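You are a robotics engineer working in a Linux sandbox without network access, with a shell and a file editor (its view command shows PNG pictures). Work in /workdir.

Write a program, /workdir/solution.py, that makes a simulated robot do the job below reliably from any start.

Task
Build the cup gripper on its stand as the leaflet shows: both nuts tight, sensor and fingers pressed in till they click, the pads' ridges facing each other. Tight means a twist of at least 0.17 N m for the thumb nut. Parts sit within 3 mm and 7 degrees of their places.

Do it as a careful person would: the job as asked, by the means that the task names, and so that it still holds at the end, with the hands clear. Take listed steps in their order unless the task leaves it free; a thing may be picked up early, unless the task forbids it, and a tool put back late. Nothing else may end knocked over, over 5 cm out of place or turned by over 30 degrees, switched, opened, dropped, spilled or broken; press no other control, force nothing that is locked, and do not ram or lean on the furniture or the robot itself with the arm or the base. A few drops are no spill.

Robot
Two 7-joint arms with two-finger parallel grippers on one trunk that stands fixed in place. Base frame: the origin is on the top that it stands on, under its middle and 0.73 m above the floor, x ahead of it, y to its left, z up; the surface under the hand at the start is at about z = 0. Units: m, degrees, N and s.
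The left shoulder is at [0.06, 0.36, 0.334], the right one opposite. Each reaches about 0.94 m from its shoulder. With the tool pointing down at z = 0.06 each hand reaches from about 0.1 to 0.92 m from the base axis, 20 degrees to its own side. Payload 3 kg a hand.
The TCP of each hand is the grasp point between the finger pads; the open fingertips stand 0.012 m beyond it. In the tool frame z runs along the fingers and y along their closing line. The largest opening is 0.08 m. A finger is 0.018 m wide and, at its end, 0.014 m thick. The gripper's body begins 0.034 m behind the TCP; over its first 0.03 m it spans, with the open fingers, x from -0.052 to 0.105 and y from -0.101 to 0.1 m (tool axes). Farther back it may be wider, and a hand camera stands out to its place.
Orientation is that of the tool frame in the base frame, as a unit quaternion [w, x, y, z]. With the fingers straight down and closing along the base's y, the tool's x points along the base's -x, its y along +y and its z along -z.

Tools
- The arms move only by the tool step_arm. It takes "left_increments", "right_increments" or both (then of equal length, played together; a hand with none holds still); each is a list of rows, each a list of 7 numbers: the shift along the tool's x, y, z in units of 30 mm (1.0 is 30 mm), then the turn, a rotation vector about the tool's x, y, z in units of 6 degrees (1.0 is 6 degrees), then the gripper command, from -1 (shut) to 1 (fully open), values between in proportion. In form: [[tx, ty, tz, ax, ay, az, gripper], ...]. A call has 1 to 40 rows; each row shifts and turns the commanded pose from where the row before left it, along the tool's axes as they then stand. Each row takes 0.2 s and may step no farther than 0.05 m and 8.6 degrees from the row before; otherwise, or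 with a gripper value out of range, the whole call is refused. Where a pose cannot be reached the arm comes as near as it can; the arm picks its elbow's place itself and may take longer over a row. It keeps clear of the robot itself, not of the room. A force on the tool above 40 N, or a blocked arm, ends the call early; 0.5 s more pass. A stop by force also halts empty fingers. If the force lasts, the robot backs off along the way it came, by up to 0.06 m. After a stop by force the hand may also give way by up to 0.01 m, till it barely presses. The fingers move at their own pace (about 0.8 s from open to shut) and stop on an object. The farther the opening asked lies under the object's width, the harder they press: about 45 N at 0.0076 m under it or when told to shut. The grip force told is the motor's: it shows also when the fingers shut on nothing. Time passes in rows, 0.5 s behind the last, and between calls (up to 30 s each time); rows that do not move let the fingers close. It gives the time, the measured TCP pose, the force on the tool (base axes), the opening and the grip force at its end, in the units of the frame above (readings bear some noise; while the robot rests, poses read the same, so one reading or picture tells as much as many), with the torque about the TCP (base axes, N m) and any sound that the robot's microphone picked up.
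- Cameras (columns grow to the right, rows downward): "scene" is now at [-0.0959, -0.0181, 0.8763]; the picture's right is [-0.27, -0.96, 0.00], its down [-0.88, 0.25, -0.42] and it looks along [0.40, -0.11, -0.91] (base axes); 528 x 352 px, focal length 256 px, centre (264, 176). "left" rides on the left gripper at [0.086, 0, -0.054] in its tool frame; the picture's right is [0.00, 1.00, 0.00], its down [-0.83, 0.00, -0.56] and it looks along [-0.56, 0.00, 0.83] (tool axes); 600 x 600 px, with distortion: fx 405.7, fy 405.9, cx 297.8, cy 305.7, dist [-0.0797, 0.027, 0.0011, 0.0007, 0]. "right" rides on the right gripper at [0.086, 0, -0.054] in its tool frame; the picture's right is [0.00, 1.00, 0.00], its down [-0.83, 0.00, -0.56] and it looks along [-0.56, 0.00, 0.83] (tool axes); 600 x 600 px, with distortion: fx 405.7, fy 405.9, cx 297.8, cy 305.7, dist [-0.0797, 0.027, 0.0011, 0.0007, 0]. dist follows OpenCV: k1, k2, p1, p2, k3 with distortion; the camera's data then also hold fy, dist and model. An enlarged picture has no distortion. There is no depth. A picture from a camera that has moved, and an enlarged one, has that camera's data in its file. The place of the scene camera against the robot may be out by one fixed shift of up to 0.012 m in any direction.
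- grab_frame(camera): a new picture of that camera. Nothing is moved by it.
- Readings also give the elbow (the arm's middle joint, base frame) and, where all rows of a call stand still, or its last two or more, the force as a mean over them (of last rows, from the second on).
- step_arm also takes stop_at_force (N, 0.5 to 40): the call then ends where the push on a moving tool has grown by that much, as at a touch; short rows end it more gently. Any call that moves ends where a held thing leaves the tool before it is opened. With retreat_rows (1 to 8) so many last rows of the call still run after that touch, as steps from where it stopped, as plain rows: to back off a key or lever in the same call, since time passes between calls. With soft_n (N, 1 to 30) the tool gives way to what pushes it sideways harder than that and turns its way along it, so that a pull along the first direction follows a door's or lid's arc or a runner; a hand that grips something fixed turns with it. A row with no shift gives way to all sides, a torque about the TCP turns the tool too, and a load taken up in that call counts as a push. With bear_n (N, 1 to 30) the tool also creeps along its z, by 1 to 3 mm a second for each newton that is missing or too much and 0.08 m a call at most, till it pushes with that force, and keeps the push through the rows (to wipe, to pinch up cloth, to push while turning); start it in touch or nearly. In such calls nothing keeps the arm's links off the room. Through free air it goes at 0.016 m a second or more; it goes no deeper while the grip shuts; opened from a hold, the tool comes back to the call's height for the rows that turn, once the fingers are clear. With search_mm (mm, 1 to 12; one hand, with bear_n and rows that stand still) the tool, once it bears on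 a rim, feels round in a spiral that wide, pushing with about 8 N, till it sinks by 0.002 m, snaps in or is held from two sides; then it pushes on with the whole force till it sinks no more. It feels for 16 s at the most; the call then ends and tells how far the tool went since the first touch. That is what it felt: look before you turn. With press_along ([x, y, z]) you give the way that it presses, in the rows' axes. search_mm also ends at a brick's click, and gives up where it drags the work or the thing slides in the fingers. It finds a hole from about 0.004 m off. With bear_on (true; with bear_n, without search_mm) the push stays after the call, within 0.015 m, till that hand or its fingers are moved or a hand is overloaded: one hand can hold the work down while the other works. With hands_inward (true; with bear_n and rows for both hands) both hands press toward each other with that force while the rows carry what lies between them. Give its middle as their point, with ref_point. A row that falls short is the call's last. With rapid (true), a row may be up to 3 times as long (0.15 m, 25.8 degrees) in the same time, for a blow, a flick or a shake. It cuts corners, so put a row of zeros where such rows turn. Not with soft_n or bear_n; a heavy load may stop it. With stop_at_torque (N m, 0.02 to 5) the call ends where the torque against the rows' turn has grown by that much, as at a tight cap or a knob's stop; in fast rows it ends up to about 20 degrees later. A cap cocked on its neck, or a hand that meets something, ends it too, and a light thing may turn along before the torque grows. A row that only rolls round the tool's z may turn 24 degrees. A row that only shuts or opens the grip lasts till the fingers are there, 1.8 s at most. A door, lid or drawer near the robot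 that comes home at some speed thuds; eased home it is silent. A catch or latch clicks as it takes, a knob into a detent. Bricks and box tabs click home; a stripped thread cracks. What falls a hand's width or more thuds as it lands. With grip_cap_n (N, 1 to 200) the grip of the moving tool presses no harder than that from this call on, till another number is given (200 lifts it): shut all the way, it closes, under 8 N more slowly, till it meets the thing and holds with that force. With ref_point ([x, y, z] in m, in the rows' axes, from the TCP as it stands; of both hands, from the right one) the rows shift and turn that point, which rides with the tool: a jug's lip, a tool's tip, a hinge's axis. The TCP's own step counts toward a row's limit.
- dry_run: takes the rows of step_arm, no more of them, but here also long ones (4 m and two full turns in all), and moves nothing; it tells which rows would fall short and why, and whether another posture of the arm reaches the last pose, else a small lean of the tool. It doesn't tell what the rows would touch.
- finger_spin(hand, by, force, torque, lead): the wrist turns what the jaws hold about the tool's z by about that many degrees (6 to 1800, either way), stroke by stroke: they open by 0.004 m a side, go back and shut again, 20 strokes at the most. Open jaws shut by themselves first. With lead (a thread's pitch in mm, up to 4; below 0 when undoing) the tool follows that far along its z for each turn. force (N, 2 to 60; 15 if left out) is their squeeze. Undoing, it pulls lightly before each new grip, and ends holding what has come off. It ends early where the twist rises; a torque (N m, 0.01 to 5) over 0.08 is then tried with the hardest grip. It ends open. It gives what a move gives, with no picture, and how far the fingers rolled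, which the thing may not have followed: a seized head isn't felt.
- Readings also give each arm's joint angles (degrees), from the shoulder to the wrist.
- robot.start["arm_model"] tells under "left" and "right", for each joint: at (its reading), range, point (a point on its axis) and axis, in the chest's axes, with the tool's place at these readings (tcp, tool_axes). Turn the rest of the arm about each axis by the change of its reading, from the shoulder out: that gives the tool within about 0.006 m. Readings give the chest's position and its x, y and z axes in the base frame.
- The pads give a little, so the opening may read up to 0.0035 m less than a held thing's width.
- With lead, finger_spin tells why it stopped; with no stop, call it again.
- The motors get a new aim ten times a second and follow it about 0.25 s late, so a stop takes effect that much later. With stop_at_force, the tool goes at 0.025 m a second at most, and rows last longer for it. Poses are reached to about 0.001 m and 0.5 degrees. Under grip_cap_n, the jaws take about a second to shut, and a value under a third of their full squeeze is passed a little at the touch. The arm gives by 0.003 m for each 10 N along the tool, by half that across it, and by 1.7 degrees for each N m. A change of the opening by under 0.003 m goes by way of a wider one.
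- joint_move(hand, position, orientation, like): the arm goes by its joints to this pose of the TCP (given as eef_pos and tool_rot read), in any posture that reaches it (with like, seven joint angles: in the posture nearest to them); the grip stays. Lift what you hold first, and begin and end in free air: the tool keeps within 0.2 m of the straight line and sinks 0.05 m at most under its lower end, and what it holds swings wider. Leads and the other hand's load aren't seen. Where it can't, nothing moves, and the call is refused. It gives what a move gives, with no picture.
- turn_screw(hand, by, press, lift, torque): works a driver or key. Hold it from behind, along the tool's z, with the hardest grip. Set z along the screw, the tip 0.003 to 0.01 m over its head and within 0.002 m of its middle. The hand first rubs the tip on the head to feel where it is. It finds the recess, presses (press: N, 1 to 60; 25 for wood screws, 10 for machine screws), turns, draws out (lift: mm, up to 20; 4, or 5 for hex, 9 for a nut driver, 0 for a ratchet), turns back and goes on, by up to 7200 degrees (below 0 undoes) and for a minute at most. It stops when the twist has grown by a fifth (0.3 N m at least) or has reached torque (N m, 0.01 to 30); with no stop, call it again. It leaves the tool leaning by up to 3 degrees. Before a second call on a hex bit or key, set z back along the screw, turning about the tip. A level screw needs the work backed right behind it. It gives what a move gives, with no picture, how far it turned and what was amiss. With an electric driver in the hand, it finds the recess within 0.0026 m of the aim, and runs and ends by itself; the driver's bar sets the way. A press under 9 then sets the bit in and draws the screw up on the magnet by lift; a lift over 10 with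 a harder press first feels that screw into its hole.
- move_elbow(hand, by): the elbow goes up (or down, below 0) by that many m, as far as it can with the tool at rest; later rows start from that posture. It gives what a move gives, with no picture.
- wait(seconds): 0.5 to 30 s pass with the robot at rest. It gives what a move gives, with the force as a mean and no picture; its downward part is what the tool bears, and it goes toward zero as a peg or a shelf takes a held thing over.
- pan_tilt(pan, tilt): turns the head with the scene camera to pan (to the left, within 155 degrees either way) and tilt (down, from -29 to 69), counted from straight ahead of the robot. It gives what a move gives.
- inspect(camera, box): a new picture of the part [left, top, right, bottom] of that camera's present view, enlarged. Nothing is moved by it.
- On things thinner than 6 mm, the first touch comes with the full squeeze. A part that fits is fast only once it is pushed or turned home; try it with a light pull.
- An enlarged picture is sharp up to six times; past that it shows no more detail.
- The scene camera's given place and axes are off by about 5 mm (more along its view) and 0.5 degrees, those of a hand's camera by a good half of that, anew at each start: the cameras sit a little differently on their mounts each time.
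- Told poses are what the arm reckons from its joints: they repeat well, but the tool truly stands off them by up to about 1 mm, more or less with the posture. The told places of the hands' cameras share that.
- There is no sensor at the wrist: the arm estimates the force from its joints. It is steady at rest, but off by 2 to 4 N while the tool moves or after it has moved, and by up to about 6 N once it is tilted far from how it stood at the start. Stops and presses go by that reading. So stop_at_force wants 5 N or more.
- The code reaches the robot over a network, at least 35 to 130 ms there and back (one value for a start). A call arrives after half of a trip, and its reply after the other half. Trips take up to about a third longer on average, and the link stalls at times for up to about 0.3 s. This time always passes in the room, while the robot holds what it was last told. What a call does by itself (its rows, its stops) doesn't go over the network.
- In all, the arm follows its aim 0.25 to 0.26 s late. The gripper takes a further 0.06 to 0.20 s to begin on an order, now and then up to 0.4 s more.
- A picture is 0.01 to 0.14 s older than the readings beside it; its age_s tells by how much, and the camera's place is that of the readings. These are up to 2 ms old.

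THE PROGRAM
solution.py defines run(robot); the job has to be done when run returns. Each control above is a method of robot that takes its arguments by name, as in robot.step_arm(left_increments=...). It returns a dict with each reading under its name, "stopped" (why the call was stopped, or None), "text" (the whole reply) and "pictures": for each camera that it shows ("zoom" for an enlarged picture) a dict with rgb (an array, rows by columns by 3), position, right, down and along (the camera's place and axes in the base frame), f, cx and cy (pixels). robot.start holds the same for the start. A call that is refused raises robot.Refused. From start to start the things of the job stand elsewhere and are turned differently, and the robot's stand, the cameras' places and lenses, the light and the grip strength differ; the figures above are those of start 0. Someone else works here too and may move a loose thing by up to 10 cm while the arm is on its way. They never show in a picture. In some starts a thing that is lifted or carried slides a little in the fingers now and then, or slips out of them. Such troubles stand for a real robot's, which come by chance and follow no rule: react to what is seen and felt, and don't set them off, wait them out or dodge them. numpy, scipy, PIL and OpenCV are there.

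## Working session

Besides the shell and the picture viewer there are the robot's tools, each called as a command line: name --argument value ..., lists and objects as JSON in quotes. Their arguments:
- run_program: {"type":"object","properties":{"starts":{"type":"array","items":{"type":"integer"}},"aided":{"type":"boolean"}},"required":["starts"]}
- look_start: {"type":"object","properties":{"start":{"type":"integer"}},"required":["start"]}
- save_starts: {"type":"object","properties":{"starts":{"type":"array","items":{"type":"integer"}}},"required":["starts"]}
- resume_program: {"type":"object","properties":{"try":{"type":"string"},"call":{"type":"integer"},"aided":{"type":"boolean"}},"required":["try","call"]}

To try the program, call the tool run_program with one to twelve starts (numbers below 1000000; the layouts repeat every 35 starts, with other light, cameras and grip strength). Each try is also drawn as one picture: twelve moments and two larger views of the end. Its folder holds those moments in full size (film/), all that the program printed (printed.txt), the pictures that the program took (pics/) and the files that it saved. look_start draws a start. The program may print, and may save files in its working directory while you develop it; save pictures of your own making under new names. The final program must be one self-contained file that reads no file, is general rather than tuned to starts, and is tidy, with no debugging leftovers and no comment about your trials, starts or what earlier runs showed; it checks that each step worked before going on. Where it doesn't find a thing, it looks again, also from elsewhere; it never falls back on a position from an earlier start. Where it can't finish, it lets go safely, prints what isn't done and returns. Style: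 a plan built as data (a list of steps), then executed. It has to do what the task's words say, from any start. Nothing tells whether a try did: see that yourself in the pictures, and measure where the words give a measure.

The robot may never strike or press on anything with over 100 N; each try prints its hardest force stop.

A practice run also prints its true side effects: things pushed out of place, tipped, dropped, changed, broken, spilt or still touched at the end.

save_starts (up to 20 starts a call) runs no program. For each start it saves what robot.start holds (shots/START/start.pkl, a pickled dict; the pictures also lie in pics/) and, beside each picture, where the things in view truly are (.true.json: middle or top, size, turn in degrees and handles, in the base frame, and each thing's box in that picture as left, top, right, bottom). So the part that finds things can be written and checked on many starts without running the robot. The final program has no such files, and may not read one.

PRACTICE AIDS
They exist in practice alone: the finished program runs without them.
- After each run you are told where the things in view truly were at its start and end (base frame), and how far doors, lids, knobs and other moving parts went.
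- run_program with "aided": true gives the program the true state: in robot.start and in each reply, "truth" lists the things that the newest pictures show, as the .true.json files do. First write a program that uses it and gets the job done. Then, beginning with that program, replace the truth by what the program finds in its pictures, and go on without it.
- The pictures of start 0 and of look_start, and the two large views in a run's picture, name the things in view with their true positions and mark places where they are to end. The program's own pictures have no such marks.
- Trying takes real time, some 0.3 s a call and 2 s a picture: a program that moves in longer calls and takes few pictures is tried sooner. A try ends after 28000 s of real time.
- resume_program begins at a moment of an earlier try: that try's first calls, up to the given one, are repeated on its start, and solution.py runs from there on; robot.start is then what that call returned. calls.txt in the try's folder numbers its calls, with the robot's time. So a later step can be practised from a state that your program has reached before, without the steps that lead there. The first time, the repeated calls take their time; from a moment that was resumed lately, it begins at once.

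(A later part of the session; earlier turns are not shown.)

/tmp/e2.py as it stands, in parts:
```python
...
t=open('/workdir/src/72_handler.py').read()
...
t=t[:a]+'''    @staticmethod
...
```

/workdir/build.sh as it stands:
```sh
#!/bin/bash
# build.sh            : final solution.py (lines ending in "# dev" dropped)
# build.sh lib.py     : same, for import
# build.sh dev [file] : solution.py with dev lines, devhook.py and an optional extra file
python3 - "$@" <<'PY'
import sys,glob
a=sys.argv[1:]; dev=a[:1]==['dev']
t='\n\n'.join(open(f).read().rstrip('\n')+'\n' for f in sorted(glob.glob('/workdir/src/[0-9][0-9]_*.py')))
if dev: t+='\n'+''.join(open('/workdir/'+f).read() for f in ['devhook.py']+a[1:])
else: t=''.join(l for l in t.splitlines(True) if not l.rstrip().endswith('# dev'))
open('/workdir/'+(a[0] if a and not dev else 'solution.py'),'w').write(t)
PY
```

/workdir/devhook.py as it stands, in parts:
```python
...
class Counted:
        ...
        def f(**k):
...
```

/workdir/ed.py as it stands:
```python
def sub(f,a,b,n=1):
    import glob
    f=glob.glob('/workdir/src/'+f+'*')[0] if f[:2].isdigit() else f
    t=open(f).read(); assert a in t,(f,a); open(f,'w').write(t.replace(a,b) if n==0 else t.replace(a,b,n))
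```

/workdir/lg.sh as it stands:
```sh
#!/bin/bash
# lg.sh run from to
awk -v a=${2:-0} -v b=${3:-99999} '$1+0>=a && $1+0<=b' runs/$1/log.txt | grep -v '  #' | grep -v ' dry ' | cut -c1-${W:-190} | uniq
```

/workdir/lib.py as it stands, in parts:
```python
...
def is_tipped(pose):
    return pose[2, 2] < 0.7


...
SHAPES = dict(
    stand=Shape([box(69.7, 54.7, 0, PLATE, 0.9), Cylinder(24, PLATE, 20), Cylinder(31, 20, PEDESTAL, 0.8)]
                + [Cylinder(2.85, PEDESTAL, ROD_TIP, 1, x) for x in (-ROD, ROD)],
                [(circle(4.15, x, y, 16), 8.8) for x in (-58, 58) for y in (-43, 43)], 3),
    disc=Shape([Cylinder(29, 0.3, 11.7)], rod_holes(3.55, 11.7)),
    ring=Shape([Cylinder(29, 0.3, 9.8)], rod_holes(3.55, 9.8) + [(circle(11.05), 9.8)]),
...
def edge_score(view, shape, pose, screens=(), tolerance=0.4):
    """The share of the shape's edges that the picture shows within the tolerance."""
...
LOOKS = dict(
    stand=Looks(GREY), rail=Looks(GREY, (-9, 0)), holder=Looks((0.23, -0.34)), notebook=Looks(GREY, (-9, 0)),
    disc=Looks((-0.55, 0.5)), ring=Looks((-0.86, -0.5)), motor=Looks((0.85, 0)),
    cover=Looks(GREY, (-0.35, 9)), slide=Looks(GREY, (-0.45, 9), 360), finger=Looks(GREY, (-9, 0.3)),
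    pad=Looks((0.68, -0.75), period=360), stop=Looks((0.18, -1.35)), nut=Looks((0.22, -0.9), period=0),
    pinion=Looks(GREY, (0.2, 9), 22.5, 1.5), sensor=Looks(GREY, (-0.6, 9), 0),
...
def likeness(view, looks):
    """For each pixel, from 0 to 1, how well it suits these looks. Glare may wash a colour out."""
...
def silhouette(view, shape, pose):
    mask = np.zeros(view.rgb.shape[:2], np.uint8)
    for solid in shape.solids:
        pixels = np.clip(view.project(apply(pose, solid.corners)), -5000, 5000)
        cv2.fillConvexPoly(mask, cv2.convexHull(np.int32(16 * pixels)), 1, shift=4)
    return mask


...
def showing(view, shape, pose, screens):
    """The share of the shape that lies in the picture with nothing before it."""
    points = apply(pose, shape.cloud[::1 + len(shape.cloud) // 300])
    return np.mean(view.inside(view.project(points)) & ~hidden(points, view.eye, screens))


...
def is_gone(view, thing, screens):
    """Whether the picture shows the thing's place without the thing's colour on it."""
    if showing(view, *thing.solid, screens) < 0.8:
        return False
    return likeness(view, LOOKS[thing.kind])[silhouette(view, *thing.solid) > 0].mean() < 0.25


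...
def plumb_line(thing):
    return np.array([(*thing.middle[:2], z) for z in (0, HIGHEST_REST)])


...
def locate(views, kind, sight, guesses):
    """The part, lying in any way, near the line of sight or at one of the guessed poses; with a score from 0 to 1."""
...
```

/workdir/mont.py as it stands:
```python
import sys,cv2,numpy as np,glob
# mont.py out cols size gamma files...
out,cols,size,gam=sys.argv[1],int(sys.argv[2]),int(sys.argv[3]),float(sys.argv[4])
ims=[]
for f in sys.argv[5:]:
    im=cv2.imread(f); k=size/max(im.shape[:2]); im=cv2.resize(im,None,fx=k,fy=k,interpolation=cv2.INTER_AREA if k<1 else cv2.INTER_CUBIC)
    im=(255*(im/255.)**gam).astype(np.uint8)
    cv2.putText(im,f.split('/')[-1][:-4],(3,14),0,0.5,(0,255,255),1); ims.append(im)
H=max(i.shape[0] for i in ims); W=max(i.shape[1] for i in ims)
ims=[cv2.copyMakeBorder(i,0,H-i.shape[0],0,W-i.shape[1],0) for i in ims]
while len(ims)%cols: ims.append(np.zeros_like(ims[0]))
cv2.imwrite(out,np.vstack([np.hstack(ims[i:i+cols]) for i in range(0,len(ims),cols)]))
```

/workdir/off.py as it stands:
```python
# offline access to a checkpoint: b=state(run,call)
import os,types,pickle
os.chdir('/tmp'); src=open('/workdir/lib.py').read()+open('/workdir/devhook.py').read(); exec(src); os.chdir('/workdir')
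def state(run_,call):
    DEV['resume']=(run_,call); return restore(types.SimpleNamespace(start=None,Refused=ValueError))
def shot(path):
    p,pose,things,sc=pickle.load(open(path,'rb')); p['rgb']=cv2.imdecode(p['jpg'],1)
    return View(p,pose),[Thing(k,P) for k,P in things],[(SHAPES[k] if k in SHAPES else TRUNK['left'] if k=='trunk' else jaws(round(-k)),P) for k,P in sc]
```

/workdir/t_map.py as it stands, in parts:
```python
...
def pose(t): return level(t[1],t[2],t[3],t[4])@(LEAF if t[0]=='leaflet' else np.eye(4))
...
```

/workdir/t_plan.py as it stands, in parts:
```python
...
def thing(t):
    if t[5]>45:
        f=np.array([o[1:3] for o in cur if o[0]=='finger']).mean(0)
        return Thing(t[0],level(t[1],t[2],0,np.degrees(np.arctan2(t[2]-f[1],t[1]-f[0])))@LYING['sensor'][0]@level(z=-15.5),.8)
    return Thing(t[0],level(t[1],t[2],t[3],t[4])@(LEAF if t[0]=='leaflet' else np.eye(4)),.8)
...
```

run_program --starts '[451,455,469,473]'

```text
start 451: the program ran to its end; ended at 486 s after 365 calls; force stops 0; side effects: none; picture: runs/038_start451/film.png
truly, at the start (base frame, m): adapter disc middle [0.117, 0.227, 0.006], turned 13.0 degrees; light ring middle [0.322, 0.455, 0.005], turned 7.0 degrees; motor block middle [0.561, 0.423, 0.024], turned 146.0 degrees; rail housing middle [0.351, 0.296, 0.009], turned -176.0 degrees; cover plate middle [0.227, 0.204, 0.005], turned 142.0 degrees; pinion middle [0.449, 0.124, 0.005], turned -50.0 degrees; toothed slide middle [0.356, -0.157, 0.011], turned 97.0 degrees; end stop middle [0.48, 0.305, 0.011], turned 64.0 degrees; cup pad middle [0.477, -0.294, 0.017], turned 111.0 degrees; toothed slide middle [0.254, 0.081, 0.011], turned -95.0 degrees; end stop middle [0.36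, 0.535, 0.011], turned -146.0 degrees; cup pad middle [0.19, -0.031, 0.017], turned 85.0 degrees; thumb nut middle [0.551, -0.227, 0.008], turned -105.0 degrees; gripper finger middle [0.514, 0.019, 0.048], turned -97.0 degrees; thumb nut middle [0.219, -0.187, 0.008], turned -98.0 degrees; gripper finger middle [0.499, -0.104, 0.048], turned -97.0 degrees
truly, at the end (base frame, m): adapter disc middle [0.117, 0.227, 0.006], turned 13.0 degrees; light ring middle [0.322, 0.455, 0.005], turned 7.0 degrees; motor block middle [0.561, 0.423, 0.024], turned 146.0 degrees; rail housing middle [0.351, 0.296, 0.009], turned -176.0 degrees; cover plate middle [0.291, -0.06, 0.005], turned 142.0 degrees; pinion middle [0.449, 0.124, 0.005], turned -50.0 degrees; toothed slide middle [0.356, -0.157, 0.011], turned 97.0 degrees; end stop middle [0.44, -0.21, 0.011], turned -102.0 degrees; cup pad middle [0.477, -0.294, 0.017], turned 111.0 degrees; toothed slide middle [0.254, 0.081, 0.011], turned -95.0 degrees; end stop middle [0.36, 0.535, 0.011], turned -146.0 degrees; cup pad middle [0.19, -0.031, 0.017], turned 85.0 degrees; thumb nut middle [0.551, -0.227, 0.008], turned -105.0 degrees; gripper finger middle [0.514, 0.019, 0.048], turned -97.0 degrees; thumb nut middle [0.219, -0.187, 0.008], turned -98.0 degrees; gripper finger middle [0.499, -0.104, 0.048], turned -97.0 degrees
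ready cover
flip: the stop is not the right way up
flip: the stop did not come up
ready stop

start 455: the program ran to its end; ended at 1013 s after 739 calls; force stops 0; side effects: none; picture: runs/038_start455/film.png
truly, at the start (base frame, m): adapter disc middle [0.175, 0.194, 0.006], turned 123.0 degrees; light ring middle [0.119, -0.137, 0.005], turned -163.0 degrees; motor block middle [0.263, 0.143, 0.024], turned -89.0 degrees; rail housing middle [0.371, 0.05, 0.009], turned -68.0 degrees; cover plate middle [0.368, 0.192, 0.005], turned -87.0 degrees; toothed slide middle [0.348, -0.486, 0.011], turned 99.0 degrees; end stop middle [0.454, 0.116, 0.011], turned -168.0 degrees; toothed slide middle [0.254, -0.212, 0.011], turned -82.0 degrees; end stop middle [0.495, 0.157, 0.011], turned -41.0 degrees; cup pad middle [0.317, -0.329, 0.017], turned 147.0 degrees; thumb nut middle [0.451, -0.126, 0.008], turned 8.0 degrees; gripper finger middle [0.426, -0.29, 0.048], turned -80.0 degrees; thumb nut middle [0.488, -0.027, 0.008], turned -160.0 degrees; gripper finger middle [0.448, -0.412, 0.048], turned -80.0 degrees; leaflet middle [0.662, -0.052, 0.133], turned -95.0 degrees; parts holder middle [0.437, -0.351, 0.012], turned -80.0 degrees
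truly, at the end (base frame, m): adapter disc middle [0.175, 0.194, 0.006], turned 123.0 degrees; light ring middle [0.119, -0.137, 0.005], turned -163.0 degrees; motor block middle [0.263, 0.143, 0.024], turned -89.0 degrees; rail housing middle [0.371, 0.05, 0.009], turned -68.0 degrees; cover plate middle [0.56, -0.391, 0.032], turned -86.0 degrees; toothed slide middle [0.348, -0.486, 0.011], turned 99.0 degrees; end stop middle [0.409, 0.209, 0.011], turned -151.0 degrees; toothed slide middle [0.254, -0.212, 0.011], turned -82.0 degrees; end stop middle [0.495, 0.157, 0.011], turned -41.0 degrees; cup pad middle [0.317, -0.329, 0.017], turned 147.0 degrees; thumb nut middle [0.451, -0.126, 0.008], turned 8.0 degrees; gripper finger middle [0.426, -0.29, 0.048], turned -80.0 degrees; thumb nut middle [0.488, -0.027, 0.008], turned -160.0 degrees; gripper finger middle [0.448, -0.412, 0.048], turned -80.0 degrees
flip: the cover is no longer where it was
flip: the cover is no longer where it was
flip: the cover is no longer where it was
flip: the cover is no longer where it was
flip: no way to take the part was found
flip: no way to take the part was found
flip: no way to take the part was found
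flip: no way to take the part was found
flip: no way to take the part was found
flip: no way to take the part was found
flip: no way to take the part was found
flip: no way to take the part was found
flip: no way to take the part was found
flip: the stop is not the right way up
flip: the stop is not the right way up
ready stop

start 469: the program ran to its end; ended at 1045 s after 682 calls; force stops 2, the hardest at 50 N; side effects: none; picture: runs/038_start469/film.png
truly, at the start (base frame, m): adapter disc middle [0.253, 0.225, 0.006], turned 29.0 degrees; light ring middle [0.346, 0.225, 0.005], turned 103.0 degrees; motor block middle [0.135, 0.23, 0.024], turned 171.0 degrees; rail housing middle [0.261, 0.059, 0.009], turned 82.0 degrees; cover plate middle [0.502, 0.16, 0.005], turned -111.0 degrees; pinion middle [0.471, 0.04, 0.005], turned 169.0 degrees; toothed slide middle [0.246, -0.127, 0.011], turned 18.0 degrees; cup pad middle [0.353, -0.185, 0.017], turned 81.0 degrees; toothed slide middle [0.445, -0.347, 0.011], turned -63.0 degrees; cup pad middle [0.098, -0.198, 0.017], turned -59.0 degrees; thumb nut middle [0.343, -0.033, 0.008], turned -100.0 degrees; gripper finger middle [0.48, -0.079, 0.048], turned -93.0 degrees; gripper finger middle [0.474, -0.203, 0.048], turned -93.0 degrees; cup sensor middle [0.51, -0.353, 0.016], turned -40.0 degrees; leaflet middle [0.679, -0.038, 0.133], turned -87.0 degrees; parts holder middle [0.477, -0.141, 0.012], turned -93.0 degrees
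truly, at the end (base frame, m): adapter disc middle [0.253, 0.225, 0.006], turned 29.0 degrees; light ring middle [0.346, 0.225, 0.005], turned 103.0 degrees; motor block middle [0.135, 0.23, 0.024], turned 171.0 degrees; rail housing middle [0.261, 0.059, 0.009], turned 82.0 degrees; cover plate middle [0.598, 0.261, 0.005], turned -18.0 degrees; pinion middle [0.471, 0.04, 0.005], turned 169.0 degrees; toothed slide middle [0.246, -0.127, 0.011], turned 18.0 degrees; cup pad middle [0.353, -0.185, 0.017], turned 81.0 degrees; toothed slide middle [0.445, -0.347, 0.011], turned -63.0 degrees; end stop middle [0.469, 0.239, 0.011], turned 99.0 degrees; cup pad middle [0.098, -0.198, 0.017], turned -59.0 degrees; gripper finger middle [0.48, -0.079, 0.048], turned -93.0 degrees; gripper finger middle [0.474, -0.203, 0.048], turned -93.0 degrees
flip: the cover is no longer where it was
flip: the cover is no longer where it was
flip: the cover is no longer where it was
flip: the cover is no longer where it was
flip: the cover is no longer where it was
flip: the cover is no longer where it was
flip: the cover is no longer where it was
flip: the cover is no longer where it was
flip: the cover is no longer where it was
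flip: the cover is no longer where it was
flip: the cover is no longer where it was
flip: the cover is no longer where it was
flip: the cover is no longer where it was
flip: the stop is not the right way up
flip: the stop did not come up
ready stop

start 473: the program ran to its end; ended at 503 s after 376 calls; force stops 0; side effects: none; picture: runs/038_start473/film.png
truly, at the start (base frame, m): adapter disc middle [0.223, -0.009, 0.006], turned -51.0 degrees; light ring middle [0.175, 0.158, 0.005], turned -42.0 degrees; motor block middle [0.302, 0.45, 0.024], turned 113.0 degrees; rail housing middle [0.279, 0.308, 0.009], turned 94.0 degrees; cover plate middle [0.435, 0.07, 0.005], turned -173.0 degrees; toothed slide middle [0.333, -0.117, 0.011], turned 83.0 degrees; cup pad middle [0.339, -0.327, 0.017], turned -105.0 degrees; toothed slide middle [0.366, -0.449, 0.011], turned 111.0 degrees; cup pad middle [0.212, -0.142, 0.017], turned -151.0 degrees; gripper finger middle [0.425, -0.161, 0.048], turned -90.0 degrees; gripper finger middle [0.425, -0.285, 0.048], turned -90.0 degrees; cup sensor middle [0.485, -0.204, 0.007], turned 78.0 degrees; leaflet middle [0.64, 0.049, 0.133], turned -93.0 degrees; parts holder middle [0.425, -0.223, 0.012], turned -90.0 degrees
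truly, at the end (base frame, m): adapter disc middle [0.223, -0.009, 0.006], turned -51.0 degrees; light ring middle [0.175, 0.158, 0.005], turned -42.0 degrees; motor block middle [0.302, 0.45, 0.024], turned 113.0 degrees; rail housing middle [0.279, 0.308, 0.009], turned 94.0 degrees; cover plate middle [0.44, 0.33, 0.005], turned -172.0 degrees; toothed slide middle [0.333, -0.117, 0.011], turned 83.0 degrees; cup pad middle [0.339, -0.327, 0.017], turned -105.0 degrees; toothed slide middle [0.366, -0.449, 0.011], turned 111.0 degrees; end stop middle [0.44, 0.21, 0.011], turned -83.0 degrees; cup pad middle [0.212, -0.142, 0.017], turned -151.0 degrees; gripper finger middle [0.425, -0.161, 0.048], turned -90.0 degrees; gripper finger middle [0.425, -0.285, 0.048], turned -90.0 degrees
ready cover
flip: the stop is not the right way up
flip: the stop did not come up
ready stop
```

```bash
cd /workdir; for s in 451 455 469 473; do echo == $s; W=165 ./lg.sh 038_start$s 170 | grep -vE " load | close |checkpoint|took|leaflet|found|missing|EXTRA" | head -48; done
```

```text
== 451
 184   put cover(290,-60,-37|0.60) [-0.  0. -1. 10.] [290 -60 14 yaw 141 tilt 0]
 198 grasp right cover(290,-60,-37|0.60) [306 -72 15 yaw 142 tilt -12] 0 66.0 82
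 201 grasp right cover(290,-60,-38|0.83) [290 -60 14 yaw 141 tilt 0] 0 66.0 71
 214   WAYUP cover [np.float64(0.29), np.float64(0.43)]
 220 READY cover
 220   put cover(290,-60,-38|0.60) [0. 0. 1. 0.] [290 -60 15 yaw 141 tilt 0]
 228    stop right stopped in row 7 (right hand): the force on the tool changed by as much as was asked; the commanded pose now l [-0.21  0.11 -0.43 -0.    0.    0.1
 233 grasp right stop(479,306,63|2.00) [478 302 16 yaw 63 tilt -22] 0 34.0 128
 253   put stop(403,-50,34|0.60) [-1.    0.05  0.    6.48] [407 -57 20 yaw 124 tilt 47]
 271 grasp right stop(403,-50,34|2.00) [415 -68 15 yaw 124 tilt -12] 0 34.0 82
 291   put stop(410,-90,-56|0.60) [-0. -0.  1.  0.] [406 -85 30 yaw 123 tilt 58]
 307 grasp right stop(410,-90,-56|0.60) [408 -87 24 yaw 123 tilt 0] 0 34.0 58
 321   WAYUP stop [np.float64(0.29), np.float64(0.19), np.float64(0.94), np.float64(0.16)]
 321 SETBACK the stop is not the right way up
 324 grasp right stop(407,-86,123|2.00) [409 -89 16 yaw 123 tilt -22] 0 34.0 87
 343   put stop(403,-50,-102|0.60) [-1. -0.  0.  6.] [407 -56 20 yaw 123 tilt 48]
 359 grasp right stop(403,-50,-102|0.60) [415 -67 15 yaw 123 tilt -12] 0 34.0 74
 373   WAYUP stop [np.float64(0.24), np.float64(0.13), np.float64(0.19), np.float64(0.1)]
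 374 SETBACK the stop did not come up
 394   located stop(398,-46,-91|0.78) [ 1.  0. -0.  6.] 3 [407.93 -62.68   0.   407.93 -62.68 135.  ] 3
 394 grasp right stop(398,-46,-91|2.00) [405 -66 15 yaw 108 tilt -11] 0 34.0 74
 417   put stop(410,-180,-101|0.60) [-0. -0.  1.  0.] [408 -185 30 yaw -101 tilt 57]
 440 grasp right stop(410,-180,-101|0.60) [410 -177 24 yaw 78 tilt 0] 0 34.0 71
 459   WAYUP stop [np.float64(0.38), np.float64(0.18), np.float64(0.25), np.float64(0.11)]
 464 READY stop
 464   put stop(440,-210,78|0.60) [-0.  0.  1.  0.] [440 -207 24 yaw 78 tilt 0]
 474    stop right stopped in row 7 (right hand): the force on the tool changed by as much as was asked; the commanded pose now l [-0.04 -0.29 -1.36 -0.23  0.11  0.1
 485 end 365
== 455
 176   put cover(560,-394,-174|0.60) [ 1.  0.  0. 32.] [560 -400 53 yaw -86 tilt 77]
 216 grasp right cover(560,-394,-174|0.60) [559 -386 54 yaw -86 tilt -12] 0 66.0 94
 225 SETBACK the cover is no longer where it was
 259   located cover(559,-385,0|0.45) [-1.  0. -0. 32.] 3 [ 560. -390.    0.  560. -390.  135.] 4
 259 grasp right cover(559,-385,0|2.00) [560 -394 54 yaw 93 tilt -12] 0 57.0 107
 268 SETBACK the cover is no longer where it was
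 307   located cover(548,-387,-150|0.38) [-0.79 -0.52  0.32 55.58] 3 [ 560.   -390.47    0.    560.   -390.47  135.  ] 5
 341   located cover(591,-810,-167|0.25) [ 0. -1.  0. 26.] 3 [ 592.81 -756.05    0.    507.2  -525.7   135.  ] 2
 367   located cover(560,-395,19|0.44) [ 1.  0. -0. 32.] 3 [ 514.76 -376.64    0.    493.19 -609.8   135.  ] 4
 401   located cover(560,-395,-84|0.46) [-1. -0. -0. 32.] 3 [ 606.73 -412.47    0.    492.54 -366.85  135.  ] 3
 401 grasp right cover(560,-395,-84|2.00) [559 -386 54 yaw -86 tilt -12] 0 66.0 95
 415 SETBACK the cover is no longer where it was
 449   located cover(547,-390,-147|0.39) [-0.82 -0.47  0.32 48.51] 3 [ 559.81 -390.49    0.    559.81 -390.49  135.  ] 4
 484   located cover(581,-804,-72|0.47) [-0.63 -0.69  0.35 54.66] 3 [ 592.8  -756.42    0.    506.75 -524.63  135.  ] 2
 511   located cover(559,-385,0|0.47) [ 1. -0.  0. 32.] 3 [ 514.02 -376.51    0.    492.78 -610.07  135.  ] 5
 544   located cover(560,-395,86|0.47) [ 1. -0. -0. 32.] 3 [ 606.99 -412.      0.    492.32 -366.99  135.  ] 3
 544 grasp right cover(560,-395,86|2.00) [559 -386 54 yaw -86 tilt -12] 0 66.0 95
 558 SETBACK the cover is no longer where it was
 593   located cover(547,-390,-147|0.41) [-0.82 -0.48  0.32 49.18] 3 [ 559.85 -390.51    0.    559.85 -390.51  135.  ] 4
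 628   located cover(520,-801,-138|0.23) [ 1. -0. -0. 32.] 3 [ 594.72 -756.72    0.    507.94 -524.99  135.  ] 2
 654   located cover(561,-391,-171|0.20) [ 0.26  0.95  0.18 40.3 ] 3 [ 515.05 -379.95    0.    494.67 -610.64  135.  ] 4
 687   located cover(534,-815,-14|0.29) [-0.9  -0.07  0.44 59.46] 3 [ 517.44 -776.22    0.    448.82 -547.14  135.  ] 1
 713   located cover(481,-524,-55|0.27) [ -0.34   0.21   0.92 170.53] 3 [ 476.59 -391.7     0.    432.06 -621.89  135.  ] 4
 713 grasp right stop(454,115,11|2.00) [454 114 16 yaw 101 tilt -22] 0 26.0 86
 739   put stop(467,70,12|0.60) [-0.05  1.    0.   10.51] [469 63 16 yaw 102 tilt 42]
 761 grasp right stop(467,70,12|2.00) [471 53 16 yaw 102 tilt -21] 0 26.0 101
 781   put stop(500,60,42|0.60) [ 0. -0.  1.  0.] [497 62 24 yaw 132 tilt 52]
 796 grasp right stop(500,60,42|0.60) [501 61 24 yaw 42 tilt 0] 0 34.0 62
 810   WAYUP stop [np.float64(0.51), np.float64(0.33), np.float64(0.88), np.float64(0.2)]
 810 SETBACK the stop is not the right way up
 814 grasp right stop(497,62,-135|2.00) [496 62 16 yaw -45 tilt -22] 0 26.0 101
 834   put stop(442,199,-165|0.60) [-0.   1.  -0.  10.2] [441 205 20 yaw -75 tilt 48]
 849 grasp left stop(442,199,-165|0.60) [437 218 16 yaw 104 tilt 35] 0 26.0 126
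 862 grasp left stop(512,212,59|0.65) [512 212 17 yaw -30 tilt 0] 0 26.0 58
 870 grasp left stop(511,212,58|0.89) [510 209 26 yaw -121 tilt 12] 0 25.0 114
 878 grasp left stop(513,212,58|0.65) [513 212 17 yaw -31 tilt 0] 0 26.0 57
 884 grasp left stop(511,212,58|0.88) [510 209 26 yaw -121 tilt 12] 0 25.0 114
 892 grasp left stop(513,212,58|0.65) [513 212 17 yaw -31 tilt 0] 0 26.0 57
 898 grasp left stop(511,212,58|0.90) [509 209 26 yaw -121 tilt 12] 0 25.0 111
 914 SETBACK the stop is not the right way up
 918 grasp right stop(521,207,58|2.00) [506 216 16 yaw -31 tilt -22] 0 26.0 106
 952   put stop(410,210,29|0.60) [0. 0. 1. 0.] [411 206 24 yaw -60 tilt 52]
 968 grasp right stop(410,210,29|0.60) [412 211 24 yaw 29 tilt 0] 0 34.0 57
 981   WAYUP stop [np.float64(0.61), np.float64(0.34), np.float64(0.42), np.float64(0.32)]
 986 READY stop
 986   put stop(410,210,-151|0.60) [ 0. -0.  1.  0.] [410 210 25 yaw 28 tilt 0]
1012 end 739
== 469
 186   put cover(555,271,111|0.60) [-1.  0.  0. 32.] [548 274 53 yaw 159 tilt 68]
 204 grasp left cover(555,271,111|0.60) [563 268 54 yaw 159 tilt -12] 0 66.0 95
 236 SETBACK the cover is no longer where it was
 264   located cover(555,271,8|0.50) [-1. -0.  0. 32.] 3 [560. 270.   0. 560. 270. 135.] 6
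 264 grasp left cover(555,271,8|2.00) [563 268 54 yaw 159 tilt -12] 0 66.0 75
 279 SETBACK the cover is no longer where it was
 307   located cover(565,268,40|0.51) [ 1.  0. -0. 32.] 3 [560.32 269.91   0.   560.32 269.91 135.  ] 7
 307 grasp left cover(565,268,40|2.00) [557 271 54 yaw -21 tilt -12] 0 66.0 77
 316 SETBACK the cover is no longer where it was
 338   located cover(565,268,-44|0.50) [ 1.  0. -0. 32.] 3 [560.42 270.04   0.   560.42 270.04 135.  ] 7
 338 grasp left cover(565,268,-44|2.00) [557 271 54 yaw -20 tilt -12] 0 66.0 77
 347 SETBACK the cover is no longer where it was
 369   located cover(555,271,-135|0.52) [ 1. -0. -0. 32.] 3 [560.39 270.13   0.   560.39 270.13 135.  ] 7
 369 grasp left cover(555,271,-135|2.00) [563 268 54 yaw 158 tilt -11] 0 66.0 75
 384 SETBACK the cover is no longer where it was
 413   located cover(564,268,90|0.52) [ 1. -0. -0. 32.] 3 [560.34 269.95   0.   560.34 269.95 135.  ] 7
 413 grasp left cover(564,268,90|2.00) [556 271 54 yaw -20 tilt -12] 0 66.0 77
 422 SETBACK the cover is no longer where it was
 444   located cover(564,268,0|0.51) [ 1.  0. -0. 32.] 3 [560.11 269.95   0.   560.11 269.95 135.  ] 7
 444 grasp left cover(564,268,0|2.00) [556 271 54 yaw -21 tilt -12] 0 66.0 77
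 453 SETBACK the cover is no longer where it was
 476   located cover(565,268,-7|0.49) [ 1. -0. -0. 32.] 3 [560.23 269.81   0.   560.23 269.81 135.  ] 7
 476 grasp left cover(565,268,-7|2.00) [556 271 54 yaw -21 tilt -12] 0 66.0 77
 485 SETBACK the cover is no longer where it was
 507   located cover(555,271,0|0.51) [-1.  0. -0. 32.] 3 [560.35 269.87   0.   560.35 269.87 135.  ] 7
 507 grasp left cover(555,271,0|2.00) [563 268 54 yaw 158 tilt -12] 0 66.0 75
 522 SETBACK the cover is no longer where it was
 551   located cover(565,268,-178|0.50) [-1. -0. -0. 32.] 3 [560.1  270.15   0.   560.1  270.15 135.  ] 7
 551 grasp left cover(565,268,-178|2.00) [557 271 54 yaw -21 tilt -12] 0 66.0 77
 559 SETBACK the cover is no longer where it was
 582   located cover(564,268,-9|0.51) [ 1. -0.  0. 32.] 3 [560.4  270.12   0.   560.4  270.12 135.  ] 7
 582 grasp left cover(564,268,-9|2.00) [556 271 54 yaw -21 tilt -12] 0 66.0 77
 591 SETBACK the cover is no longer where it was
 613   located cover(555,271,179|0.51) [ 1.  0.  0. 32.] 3 [560.32 269.82   0.   560.32 269.82 135.  ] 6
 613 grasp left cover(555,271,179|2.00) [563 268 54 yaw 159 tilt -12] 0 66.0 75
 628 SETBACK the cover is no longer where it was
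 659   located cover(564,268,77|0.50) [ 1.  0. -0. 32.] 3 [560.49 269.71   0.   560.49 269.71 135.  ] 7
 659 grasp left cover(564,268,77|2.00) [556 271 54 yaw -21 tilt -12] 0 66.0 77
 668 SETBACK the cover is no longer where it was
 693   located cover(555,271,9|0.48) [-1. -0.  0. 32.] 3 [560.22 269.87   0.   560.22 269.87 135.  ] 7
 693 grasp left stop(285,436,61|2.00) [286 438 16 yaw 61 tilt 45] 0 34.0 102
 717   put stop(439,310,155|0.60) [ 1. -0. -0.  6.] [440 303 16 yaw -85 tilt -25]
 736 grasp right stop(439,310,155|2.00) [440 290 15 yaw 94 tilt -11] 0 34.0 98
 770   put stop(530,240,154|0.60) [-0. -0.  1.  0.] [524 242 30 yaw 154 tilt 57]
 787 grasp right stop(530,240,154|0.60) [532 238 24 yaw -25 tilt 0] 0 34.0 60
 803   WAYUP stop [np.float64(0.62), np.float64(0.45), np.float64(0.92), np.float64(0.41)]
 803 SETBACK the stop is not the right way up
 807 grasp right stop(525,243,159|2.00) [522 245 16 yaw -20 tilt -22] 0 34.0 80
== 473
 181   put cover(440,330,-172|0.60) [-0. -0. -1. 10.] [440 330 14 yaw 7 tilt 0]
 195 grasp right cover(440,330,-172|0.60) [419 327 15 yaw 7 tilt -12] 0 66.0 74
 197 grasp right cover(440,330,-172|0.66) [440 330 14 yaw 7 tilt 0] 0 66.0 58
 209   WAYUP cover [np.float64(0.22), np.float64(0.27)]
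 214 READY cover
 214   put cover(440,330,-172|0.60) [-0. -0.  1.  0.] [440 330 14 yaw 7 tilt 0]
 227 grasp right stop(414,204,38|2.00) [417 207 16 yaw -141 tilt -21] 0 34.0 81
 251   put stop(433,218,36|0.60) [ 1.    0.06 -0.    6.59] [438 212 20 yaw 126 tilt 48]
 267 grasp right stop(433,218,36|2.00) [445 202 15 yaw 126 tilt -12] 0 34.0 85
 284   put stop(500,150,156|0.60) [-0.  0.  1.  0.] [494 152 30 yaw 156 tilt 58]
 300 grasp right stop(500,150,156|0.60) [497 150 24 yaw -23 tilt 0] 0 34.0 63
 320   WAYUP stop [np.float64(0.48), np.float64(0.28), np.float64(0.9), np.float64(0.13)]
 320 SETBACK the stop is not the right way up
 324 grasp right stop(495,151,157|2.00) [491 152 16 yaw -22 tilt -22] 0 34.0 91
 339   put stop(433,218,65|0.60) [ 1.  0. -0.  6.] [438 212 20 yaw 127 tilt 48]
 356 grasp right stop(433,218,65|0.60) [445 202 15 yaw 127 tilt -12] 0 34.0 74
 369   WAYUP stop [np.float64(0.34), np.float64(0.07), np.float64(0.21), np.float64(0.1)]
 370 SETBACK the stop did not come up
 404   located stop(431,221,-73|0.81) [-1.  0. -0.  6.] 3 [440.53 208.37   0.   440.53 208.37 135.  ] 3
 404 grasp left stop(431,221,-73|2.00) [443 204 15 yaw 127 tilt -12] 0 34.0 80
 436   put stop(440,210,-82|0.60) [0. 0. 1. 0.] [439 215 30 yaw 97 tilt 58]
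 459 grasp left stop(440,210,-82|0.60) [440 207 24 yaw -82 tilt 0] 0 34.0 63
 477   WAYUP stop [np.float64(0.64), np.float64(0.29), np.float64(0.55), np.float64(0.42)]
 481 READY stop
 481   put stop(440,210,96|0.60) [-0.  0.  1.  0.] [440 207 24 yaw -82 tilt 0]
 503 end 376
```

```bash
cd /workdir && grep -n -B7 -A3 "passed its limit" runs/038_start469/log.txt | cut -c1-200 | head -50; awk '$1>=204 && $1<=280' runs/038_start469/log.txt | grep "# o"; awk '$1>=216 && $1<=270' runs/038_start455/log.txt | grep "# o"
```

```text
566- 985    # err left 59 [-0.39  0.92 -1.08] [-2.3  5.  -0.7]
567- 985   put stop(530,240,-110|0.60) [-0.  0.  1.  0.] [533 248 25 yaw -110 tilt -29]
568- 987    # err left 18 [-0.75  0.73 -1.28] [-1.   3.8 -1. ]
569- 987    # joints left [  12.6   21.2  -10.4  129.6   44.5   49.2 -143.3]
570- 988    # o140_round_
571- 988   load [-0.06  0.04  0.08 -0.07 -0.06  0.07] 0.98
572- 988    # o141_load_stop
573: 992    stop left stopped in row 4 (left hand): the force on the tool passed its limit at 40 N (the readings are from after the  [ -0.03  -0.18 -42.84   0.14  -0.42   0.2 ]
574: 994    stop left stopped in row 3 (left hand): the force on the tool passed its limit at 50 N (the readings are from after the  [ 0.44  6.35 15.01 -1.99  0.59  0.8 ]
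575- 994   put stop(530,240,-81|0.60) [-0.  0.  1.  0.] [528 248 25 yaw -81 tilt -29]
576- 996    # err left 31 [-0.8  -0.44 -0.58] [-2.4  2.1  1.3]
577- 996    # joints left [  12.4   15.1   -7.1  140.7   64.5   34.2 -133.4]
 236    # o043_round_
 264    # o044_locate_cover
 264    # o045_locate_cover
 264    # o046_locate_cover
 279    # o047_round_
 225    # o043_round_
 259    # o044_locate_cover
 259    # o045_locate_cover
 259    # o046_locate_cover
 268    # o047_round_
```

```bash
cd /workdir && python mont.py /tmp/m.png 4 450 0.8 runs/038_start469/o04[3457]*.jpg runs/038_start455/o04[3457]*.jpg runs/038_start469/o140*.jpg runs/038_start469/o141*.jpg runs/038_start469/o142*.jpg runs/038_start469/film.png; W=200 ./lg.sh 038_start469 940 1050 | head -40; sed -n 556,590p runs/038_start469/log.txt | cut -c1-150
```

```text
 949   close 0.9 [ 0.52  0.07 -0.2  -0.02  0.    0.  ] 0.96
 952   took shut [-0.01 -0.3  -0.15 -0.5  -0.   -0.  ] w 19.7 bias [-0.47 -0.02 -0.09 -0.01 -0.18  0.02] 0.96
 955   load [ 0.08  0.01  0.   -0.03 -0.59 -0.02] 0.99
 955   load [ 0.09  0.02  0.   -0.02 -0.61 -0.02] 0.99
 955   put stop(470,240,-170|0.60) [0. 0. 1. 0.] [477 241 28 yaw -170 tilt -33]
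 970   load [-0.12 -0.05  0.56  0.02 -1.41 -0.01] 0.6
 970   load far [-0.55 -0.06  1.77 -0.06 -4.4   0.11] 0.89
 970   put stop(500,240,-140|0.60) [-0.  0.  1.  0.] [507 245 25 yaw -140 tilt -29]
 977   load [-0.07 -0.02  0.04 -0.06  0.22  0.05] 0.93
 984    stop left stopped in row 1 (left hand): the force on the tool changed by as much as was asked; the commanded pose now li [ -0.53   1.26 -10.66  -0.04   0.64   0.38]
 985   put stop(530,240,-110|0.60) [-0.  0.  1.  0.] [533 248 25 yaw -110 tilt -29]
 988   load [-0.06  0.04  0.08 -0.07 -0.06  0.07] 0.98
 992    stop left stopped in row 4 (left hand): the force on the tool passed its limit at 40 N (the readings are from after the  [ -0.03  -0.18 -42.84   0.14  -0.42   0.2 ]
 994    stop left stopped in row 3 (left hand): the force on the tool passed its limit at 50 N (the readings are from after the  [ 0.44  6.35 15.01 -1.99  0.59  0.8 ]
 994   put stop(530,240,-81|0.60) [-0.  0.  1.  0.] [528 248 25 yaw -81 tilt -29]
 997   load [-0.1   0.07  0.1  -0.09 -0.13  0.03] 0.99
1008 == checkpoint stop call 650
1008 grasp left stop(530,240,-81|0.60) [529 242 24 yaw -81 tilt 0] 0 34.0 55
1019   close 0.99 [-0.17  0.02 -0.35 -0.   -0.    0.02] 0.93
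1020   WAYUP stop [np.float64(0.47), np.float64(0.19), np.float64(0.3), np.float64(0.24)]
1021   took shut [ 0.03  0.12  0.   -0.   -0.   -0.04] w 19.7 bias [ 0.13  0.    0.07 -0.01 -0.1   0.01] 0.92
1025   load [-0.13 -0.    0.11 -0.    0.06  0.01] 0.99
1025 READY stop
1025   load [-0.14 -0.01  0.11 -0.01  0.04  0.01] 0.99
1025   put stop(470,240,98|0.60) [0. 0. 1. 0.] [470 237 25 yaw -81 tilt 0]
1027   load [-0.16 -0.02  0.14 -0.01  0.03  0.02] 0.99
1045 end 682
 970   load far [-0.55 -0.06  1.77 -0.06 -4.4   0.11] 0.89
 970    # o137_load_stop
 970   put stop(500,240,-140|0.60) [-0.  0.  1.  0.] [507 245 25 yaw -140 tilt -29]
 976    # err left 27 [ 0.01 -0.38  1.12] [-0.9  2.7 -1.9]
 976    # joints left [  16.7   23.7  -11.9  123.9   29.3   58.8 -156.7]
 977    # o138_round_
 977   load [-0.07 -0.02  0.04 -0.06  0.22  0.05] 0.93
 977    # o139_load_stop
 982    # err left 58 [ 0.14 -0.39  0.5 ] [-0.2  4.   0.8]
 984    stop left stopped in row 1 (left hand): the force on the tool changed by as much as was asked; the commanded pose now li [ -0.53   1.26 -10.66
 985    # err left 59 [-0.39  0.92 -1.08] [-2.3  5.  -0.7]
 985   put stop(530,240,-110|0.60) [-0.  0.  1.  0.] [533 248 25 yaw -110 tilt -29]
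 987    # err left 18 [-0.75  0.73 -1.28] [-1.   3.8 -1. ]
 987    # joints left [  12.6   21.2  -10.4  129.6   44.5   49.2 -143.3]
 988    # o140_round_
 988   load [-0.06  0.04  0.08 -0.07 -0.06  0.07] 0.98
 988    # o141_load_stop
 992    stop left stopped in row 4 (left hand): the force on the tool passed its limit at 40 N (the readings are from after the  [ -0.03  -0.18 -42.84
 994    stop left stopped in row 3 (left hand): the force on the tool passed its limit at 50 N (the readings are from after the  [ 0.44  6.35 15.01 -1
 994   put stop(530,240,-81|0.60) [-0.  0.  1.  0.] [528 248 25 yaw -81 tilt -29]
 996    # err left 31 [-0.8  -0.44 -0.58] [-2.4  2.1  1.3]
 996    # joints left [  12.4   15.1   -7.1  140.7   64.5   34.2 -133.4]
 997    # o142_round_
 997   load [-0.1   0.07  0.1  -0.09 -0.13  0.03] 0.99
 997    # o143_load_stop
1001    # err left 58 [-0.83 -0.42 -0.4 ] [-1.5  3.7 -0.4]
1002    # err left 12 [-0.65 -0.39 -0.66] [-0.9  2.7 -0.9]
1004    # err left 7 [-0.55 -0.39  0.44] [-1.2  1.4  1.5]
1005    # err left 0 [-0.33 -0.03 -0.43] [-0.7  1.5  0.1]
1006    # err left 15 [ 0.02 -0.13  0.11] [-0.7  1.5  1.8]
1008    # err left 50 [-0.57  0.4  -0.05] [-0.7  2.  -0.4]
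1008 == checkpoint stop call 650
1008 grasp left stop(530,240,-81|0.60) [529 242 24 yaw -81 tilt 0] 0 34.0 55
1009    # err left 41 [0.49 0.13 0.2 ] [-1.8  0.5 -0.3]
1009    # joints left [ 35.7  16.4 -19.9 140.   13.   25.2 -76.5]
```

View /tmp/m.png

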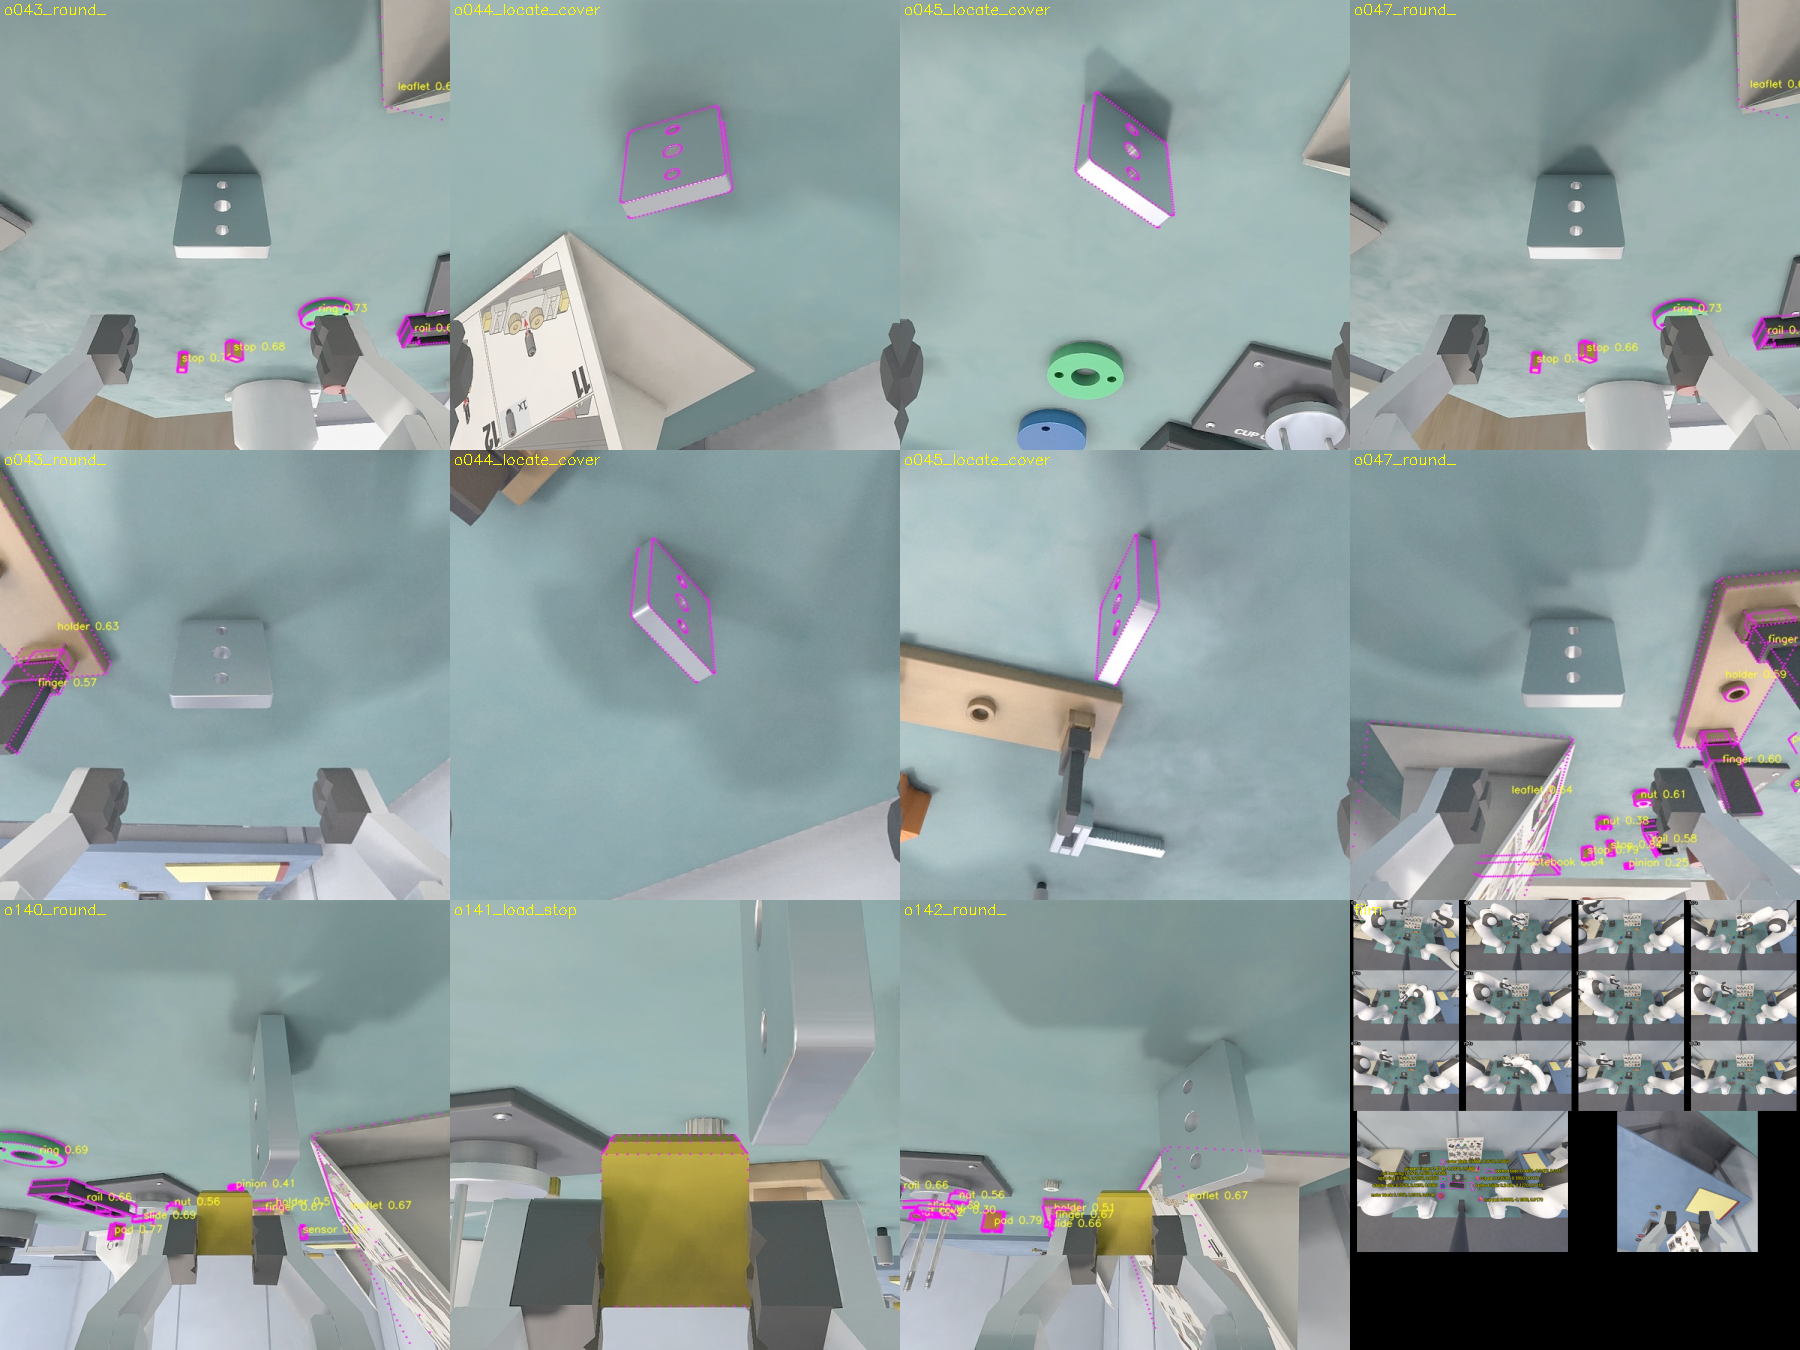

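```bash
cd /workdir && export OMP_NUM_THREADS=1 && cat > /tmp/e.py <<'EOF'
import sys; sys.path.insert(0,'/workdir')
from ed import sub
sub('35','''def rating(view, kind, pose, screens):''','''def colouring(view, kind, pose):
    """How much of a thing's colour shows at this pose, from 0 to 1. A cover on its edge mostly mirrors the mat."""
    plenty = 0.2 if kind == "cover" and abs(pose[2, 2]) < 0.1 else 0.6
    return min(1.0, likeness(view, LOOKS[kind])[silhouette(view, SHAPES[kind], pose) > 0].mean() / plenty)


def rating(view, kind, pose, screens):''')
sub('35','min(1.0, like[away == 0].mean() / 0.6) * (0.5 + 0.5 * shown)','colouring(view, kind, pose) * (0.5 + 0.5 * shown)')
sub('35','''    """Whether the picture shows the thing's place without the thing's colour on it."""
    if showing(view, *thing.solid, screens) < 0.8:
        return False
    return likeness(view, LOOKS[thing.kind])[silhouette(view, *thing.solid) > 0].mean() < 0.25
''','''    """Whether the picture shows the thing's place without the thing's colour on it, nor its edges if it is tipped."""
    return (showing(view, *thing.solid, screens) >= 0.8 and colouring(view, thing.kind, thing.pose) < 0.42
            and not (is_tipped(thing.pose) and edge_score(view, *thing.solid, screens, 1) > 0.5))
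''')
EOF
python /tmp/e.py; ./build.sh lib.py; cat > /tmp/t.py <<'EOF'
import sys,glob; sys.path.insert(0,'/workdir')
from off import *
for run_,ns in (('038_start469',(44,48,52)),('038_start455',(44,48,61))):
  for n in ns:
    fs=[glob.glob('runs/%s/o%03d_locate_cover.pkl'%(run_,n+i)) for i in range(3)]
    if not all(fs): continue
    S=[shot(f[0]) for f in fs]; views=[(v,s) for v,t,s in S]; t=S[0][1][0]
    r=locate(views,'cover',plumb_line(t),[])
    print(run_,n,np.round(t.middle,1),np.round(r.middle,1),np.round(r.pose[2],2),round(r.score,2),[(round(colouring(v,'cover',r.pose),2),round(edge_score(v,*r.solid,s,1),2),is_gone(v,r,s)) for v,s in views],flush=True)
EOF
python /tmp/t.py
```

```text
038_start469 44 [560.3 269.9  32. ] [560.4 270.   32. ] [ 1. -0. -0. 32.] 0.71 [(1.0, 0.72, False), (1.0, 0.91, False), (1.0, 0.89, False)]
038_start469 48 [560.4 270.   32. ] [560.4 270.1  32. ] [ 1.  0. -0. 32.] 0.77 [(1.0, 0.7, False), (1.0, 0.9, False), (1.0, 0.89, False)]
038_start469 52 [560.4 270.1  32. ] [560.4 270.2  32. ] [ 1. -0.  0. 32.] 0.76 [(1.0, 0.73, False), (1.0, 0.9, False), (1.0, 0.89, False)]
038_start455 44 [ 560.  -390.5   32. ] [ 560.  -390.5   32. ] [ 1.  0.  0. 32.] 0.79 [(1.0, 0.8, False), (1.0, 0.86, False), (1.0, 0.89, False)]
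038_start455 48 [ 548.4 -392.5   57.2] [ 559.7 -390.1   32. ] [-1. -0.  0. 32.] 0.69 [(1.0, 0.74, False), (1.0, 0.85, False), (1.0, 0.9, False)]
038_start455 61 [ 547.4 -395.3   50.1] [ 559.9 -390.4   32. ] [ 1.  0. -0. 32.] 0.69 [(1.0, 0.77, False), (1.0, 0.84, False), (1.0, 0.89, False)]
```

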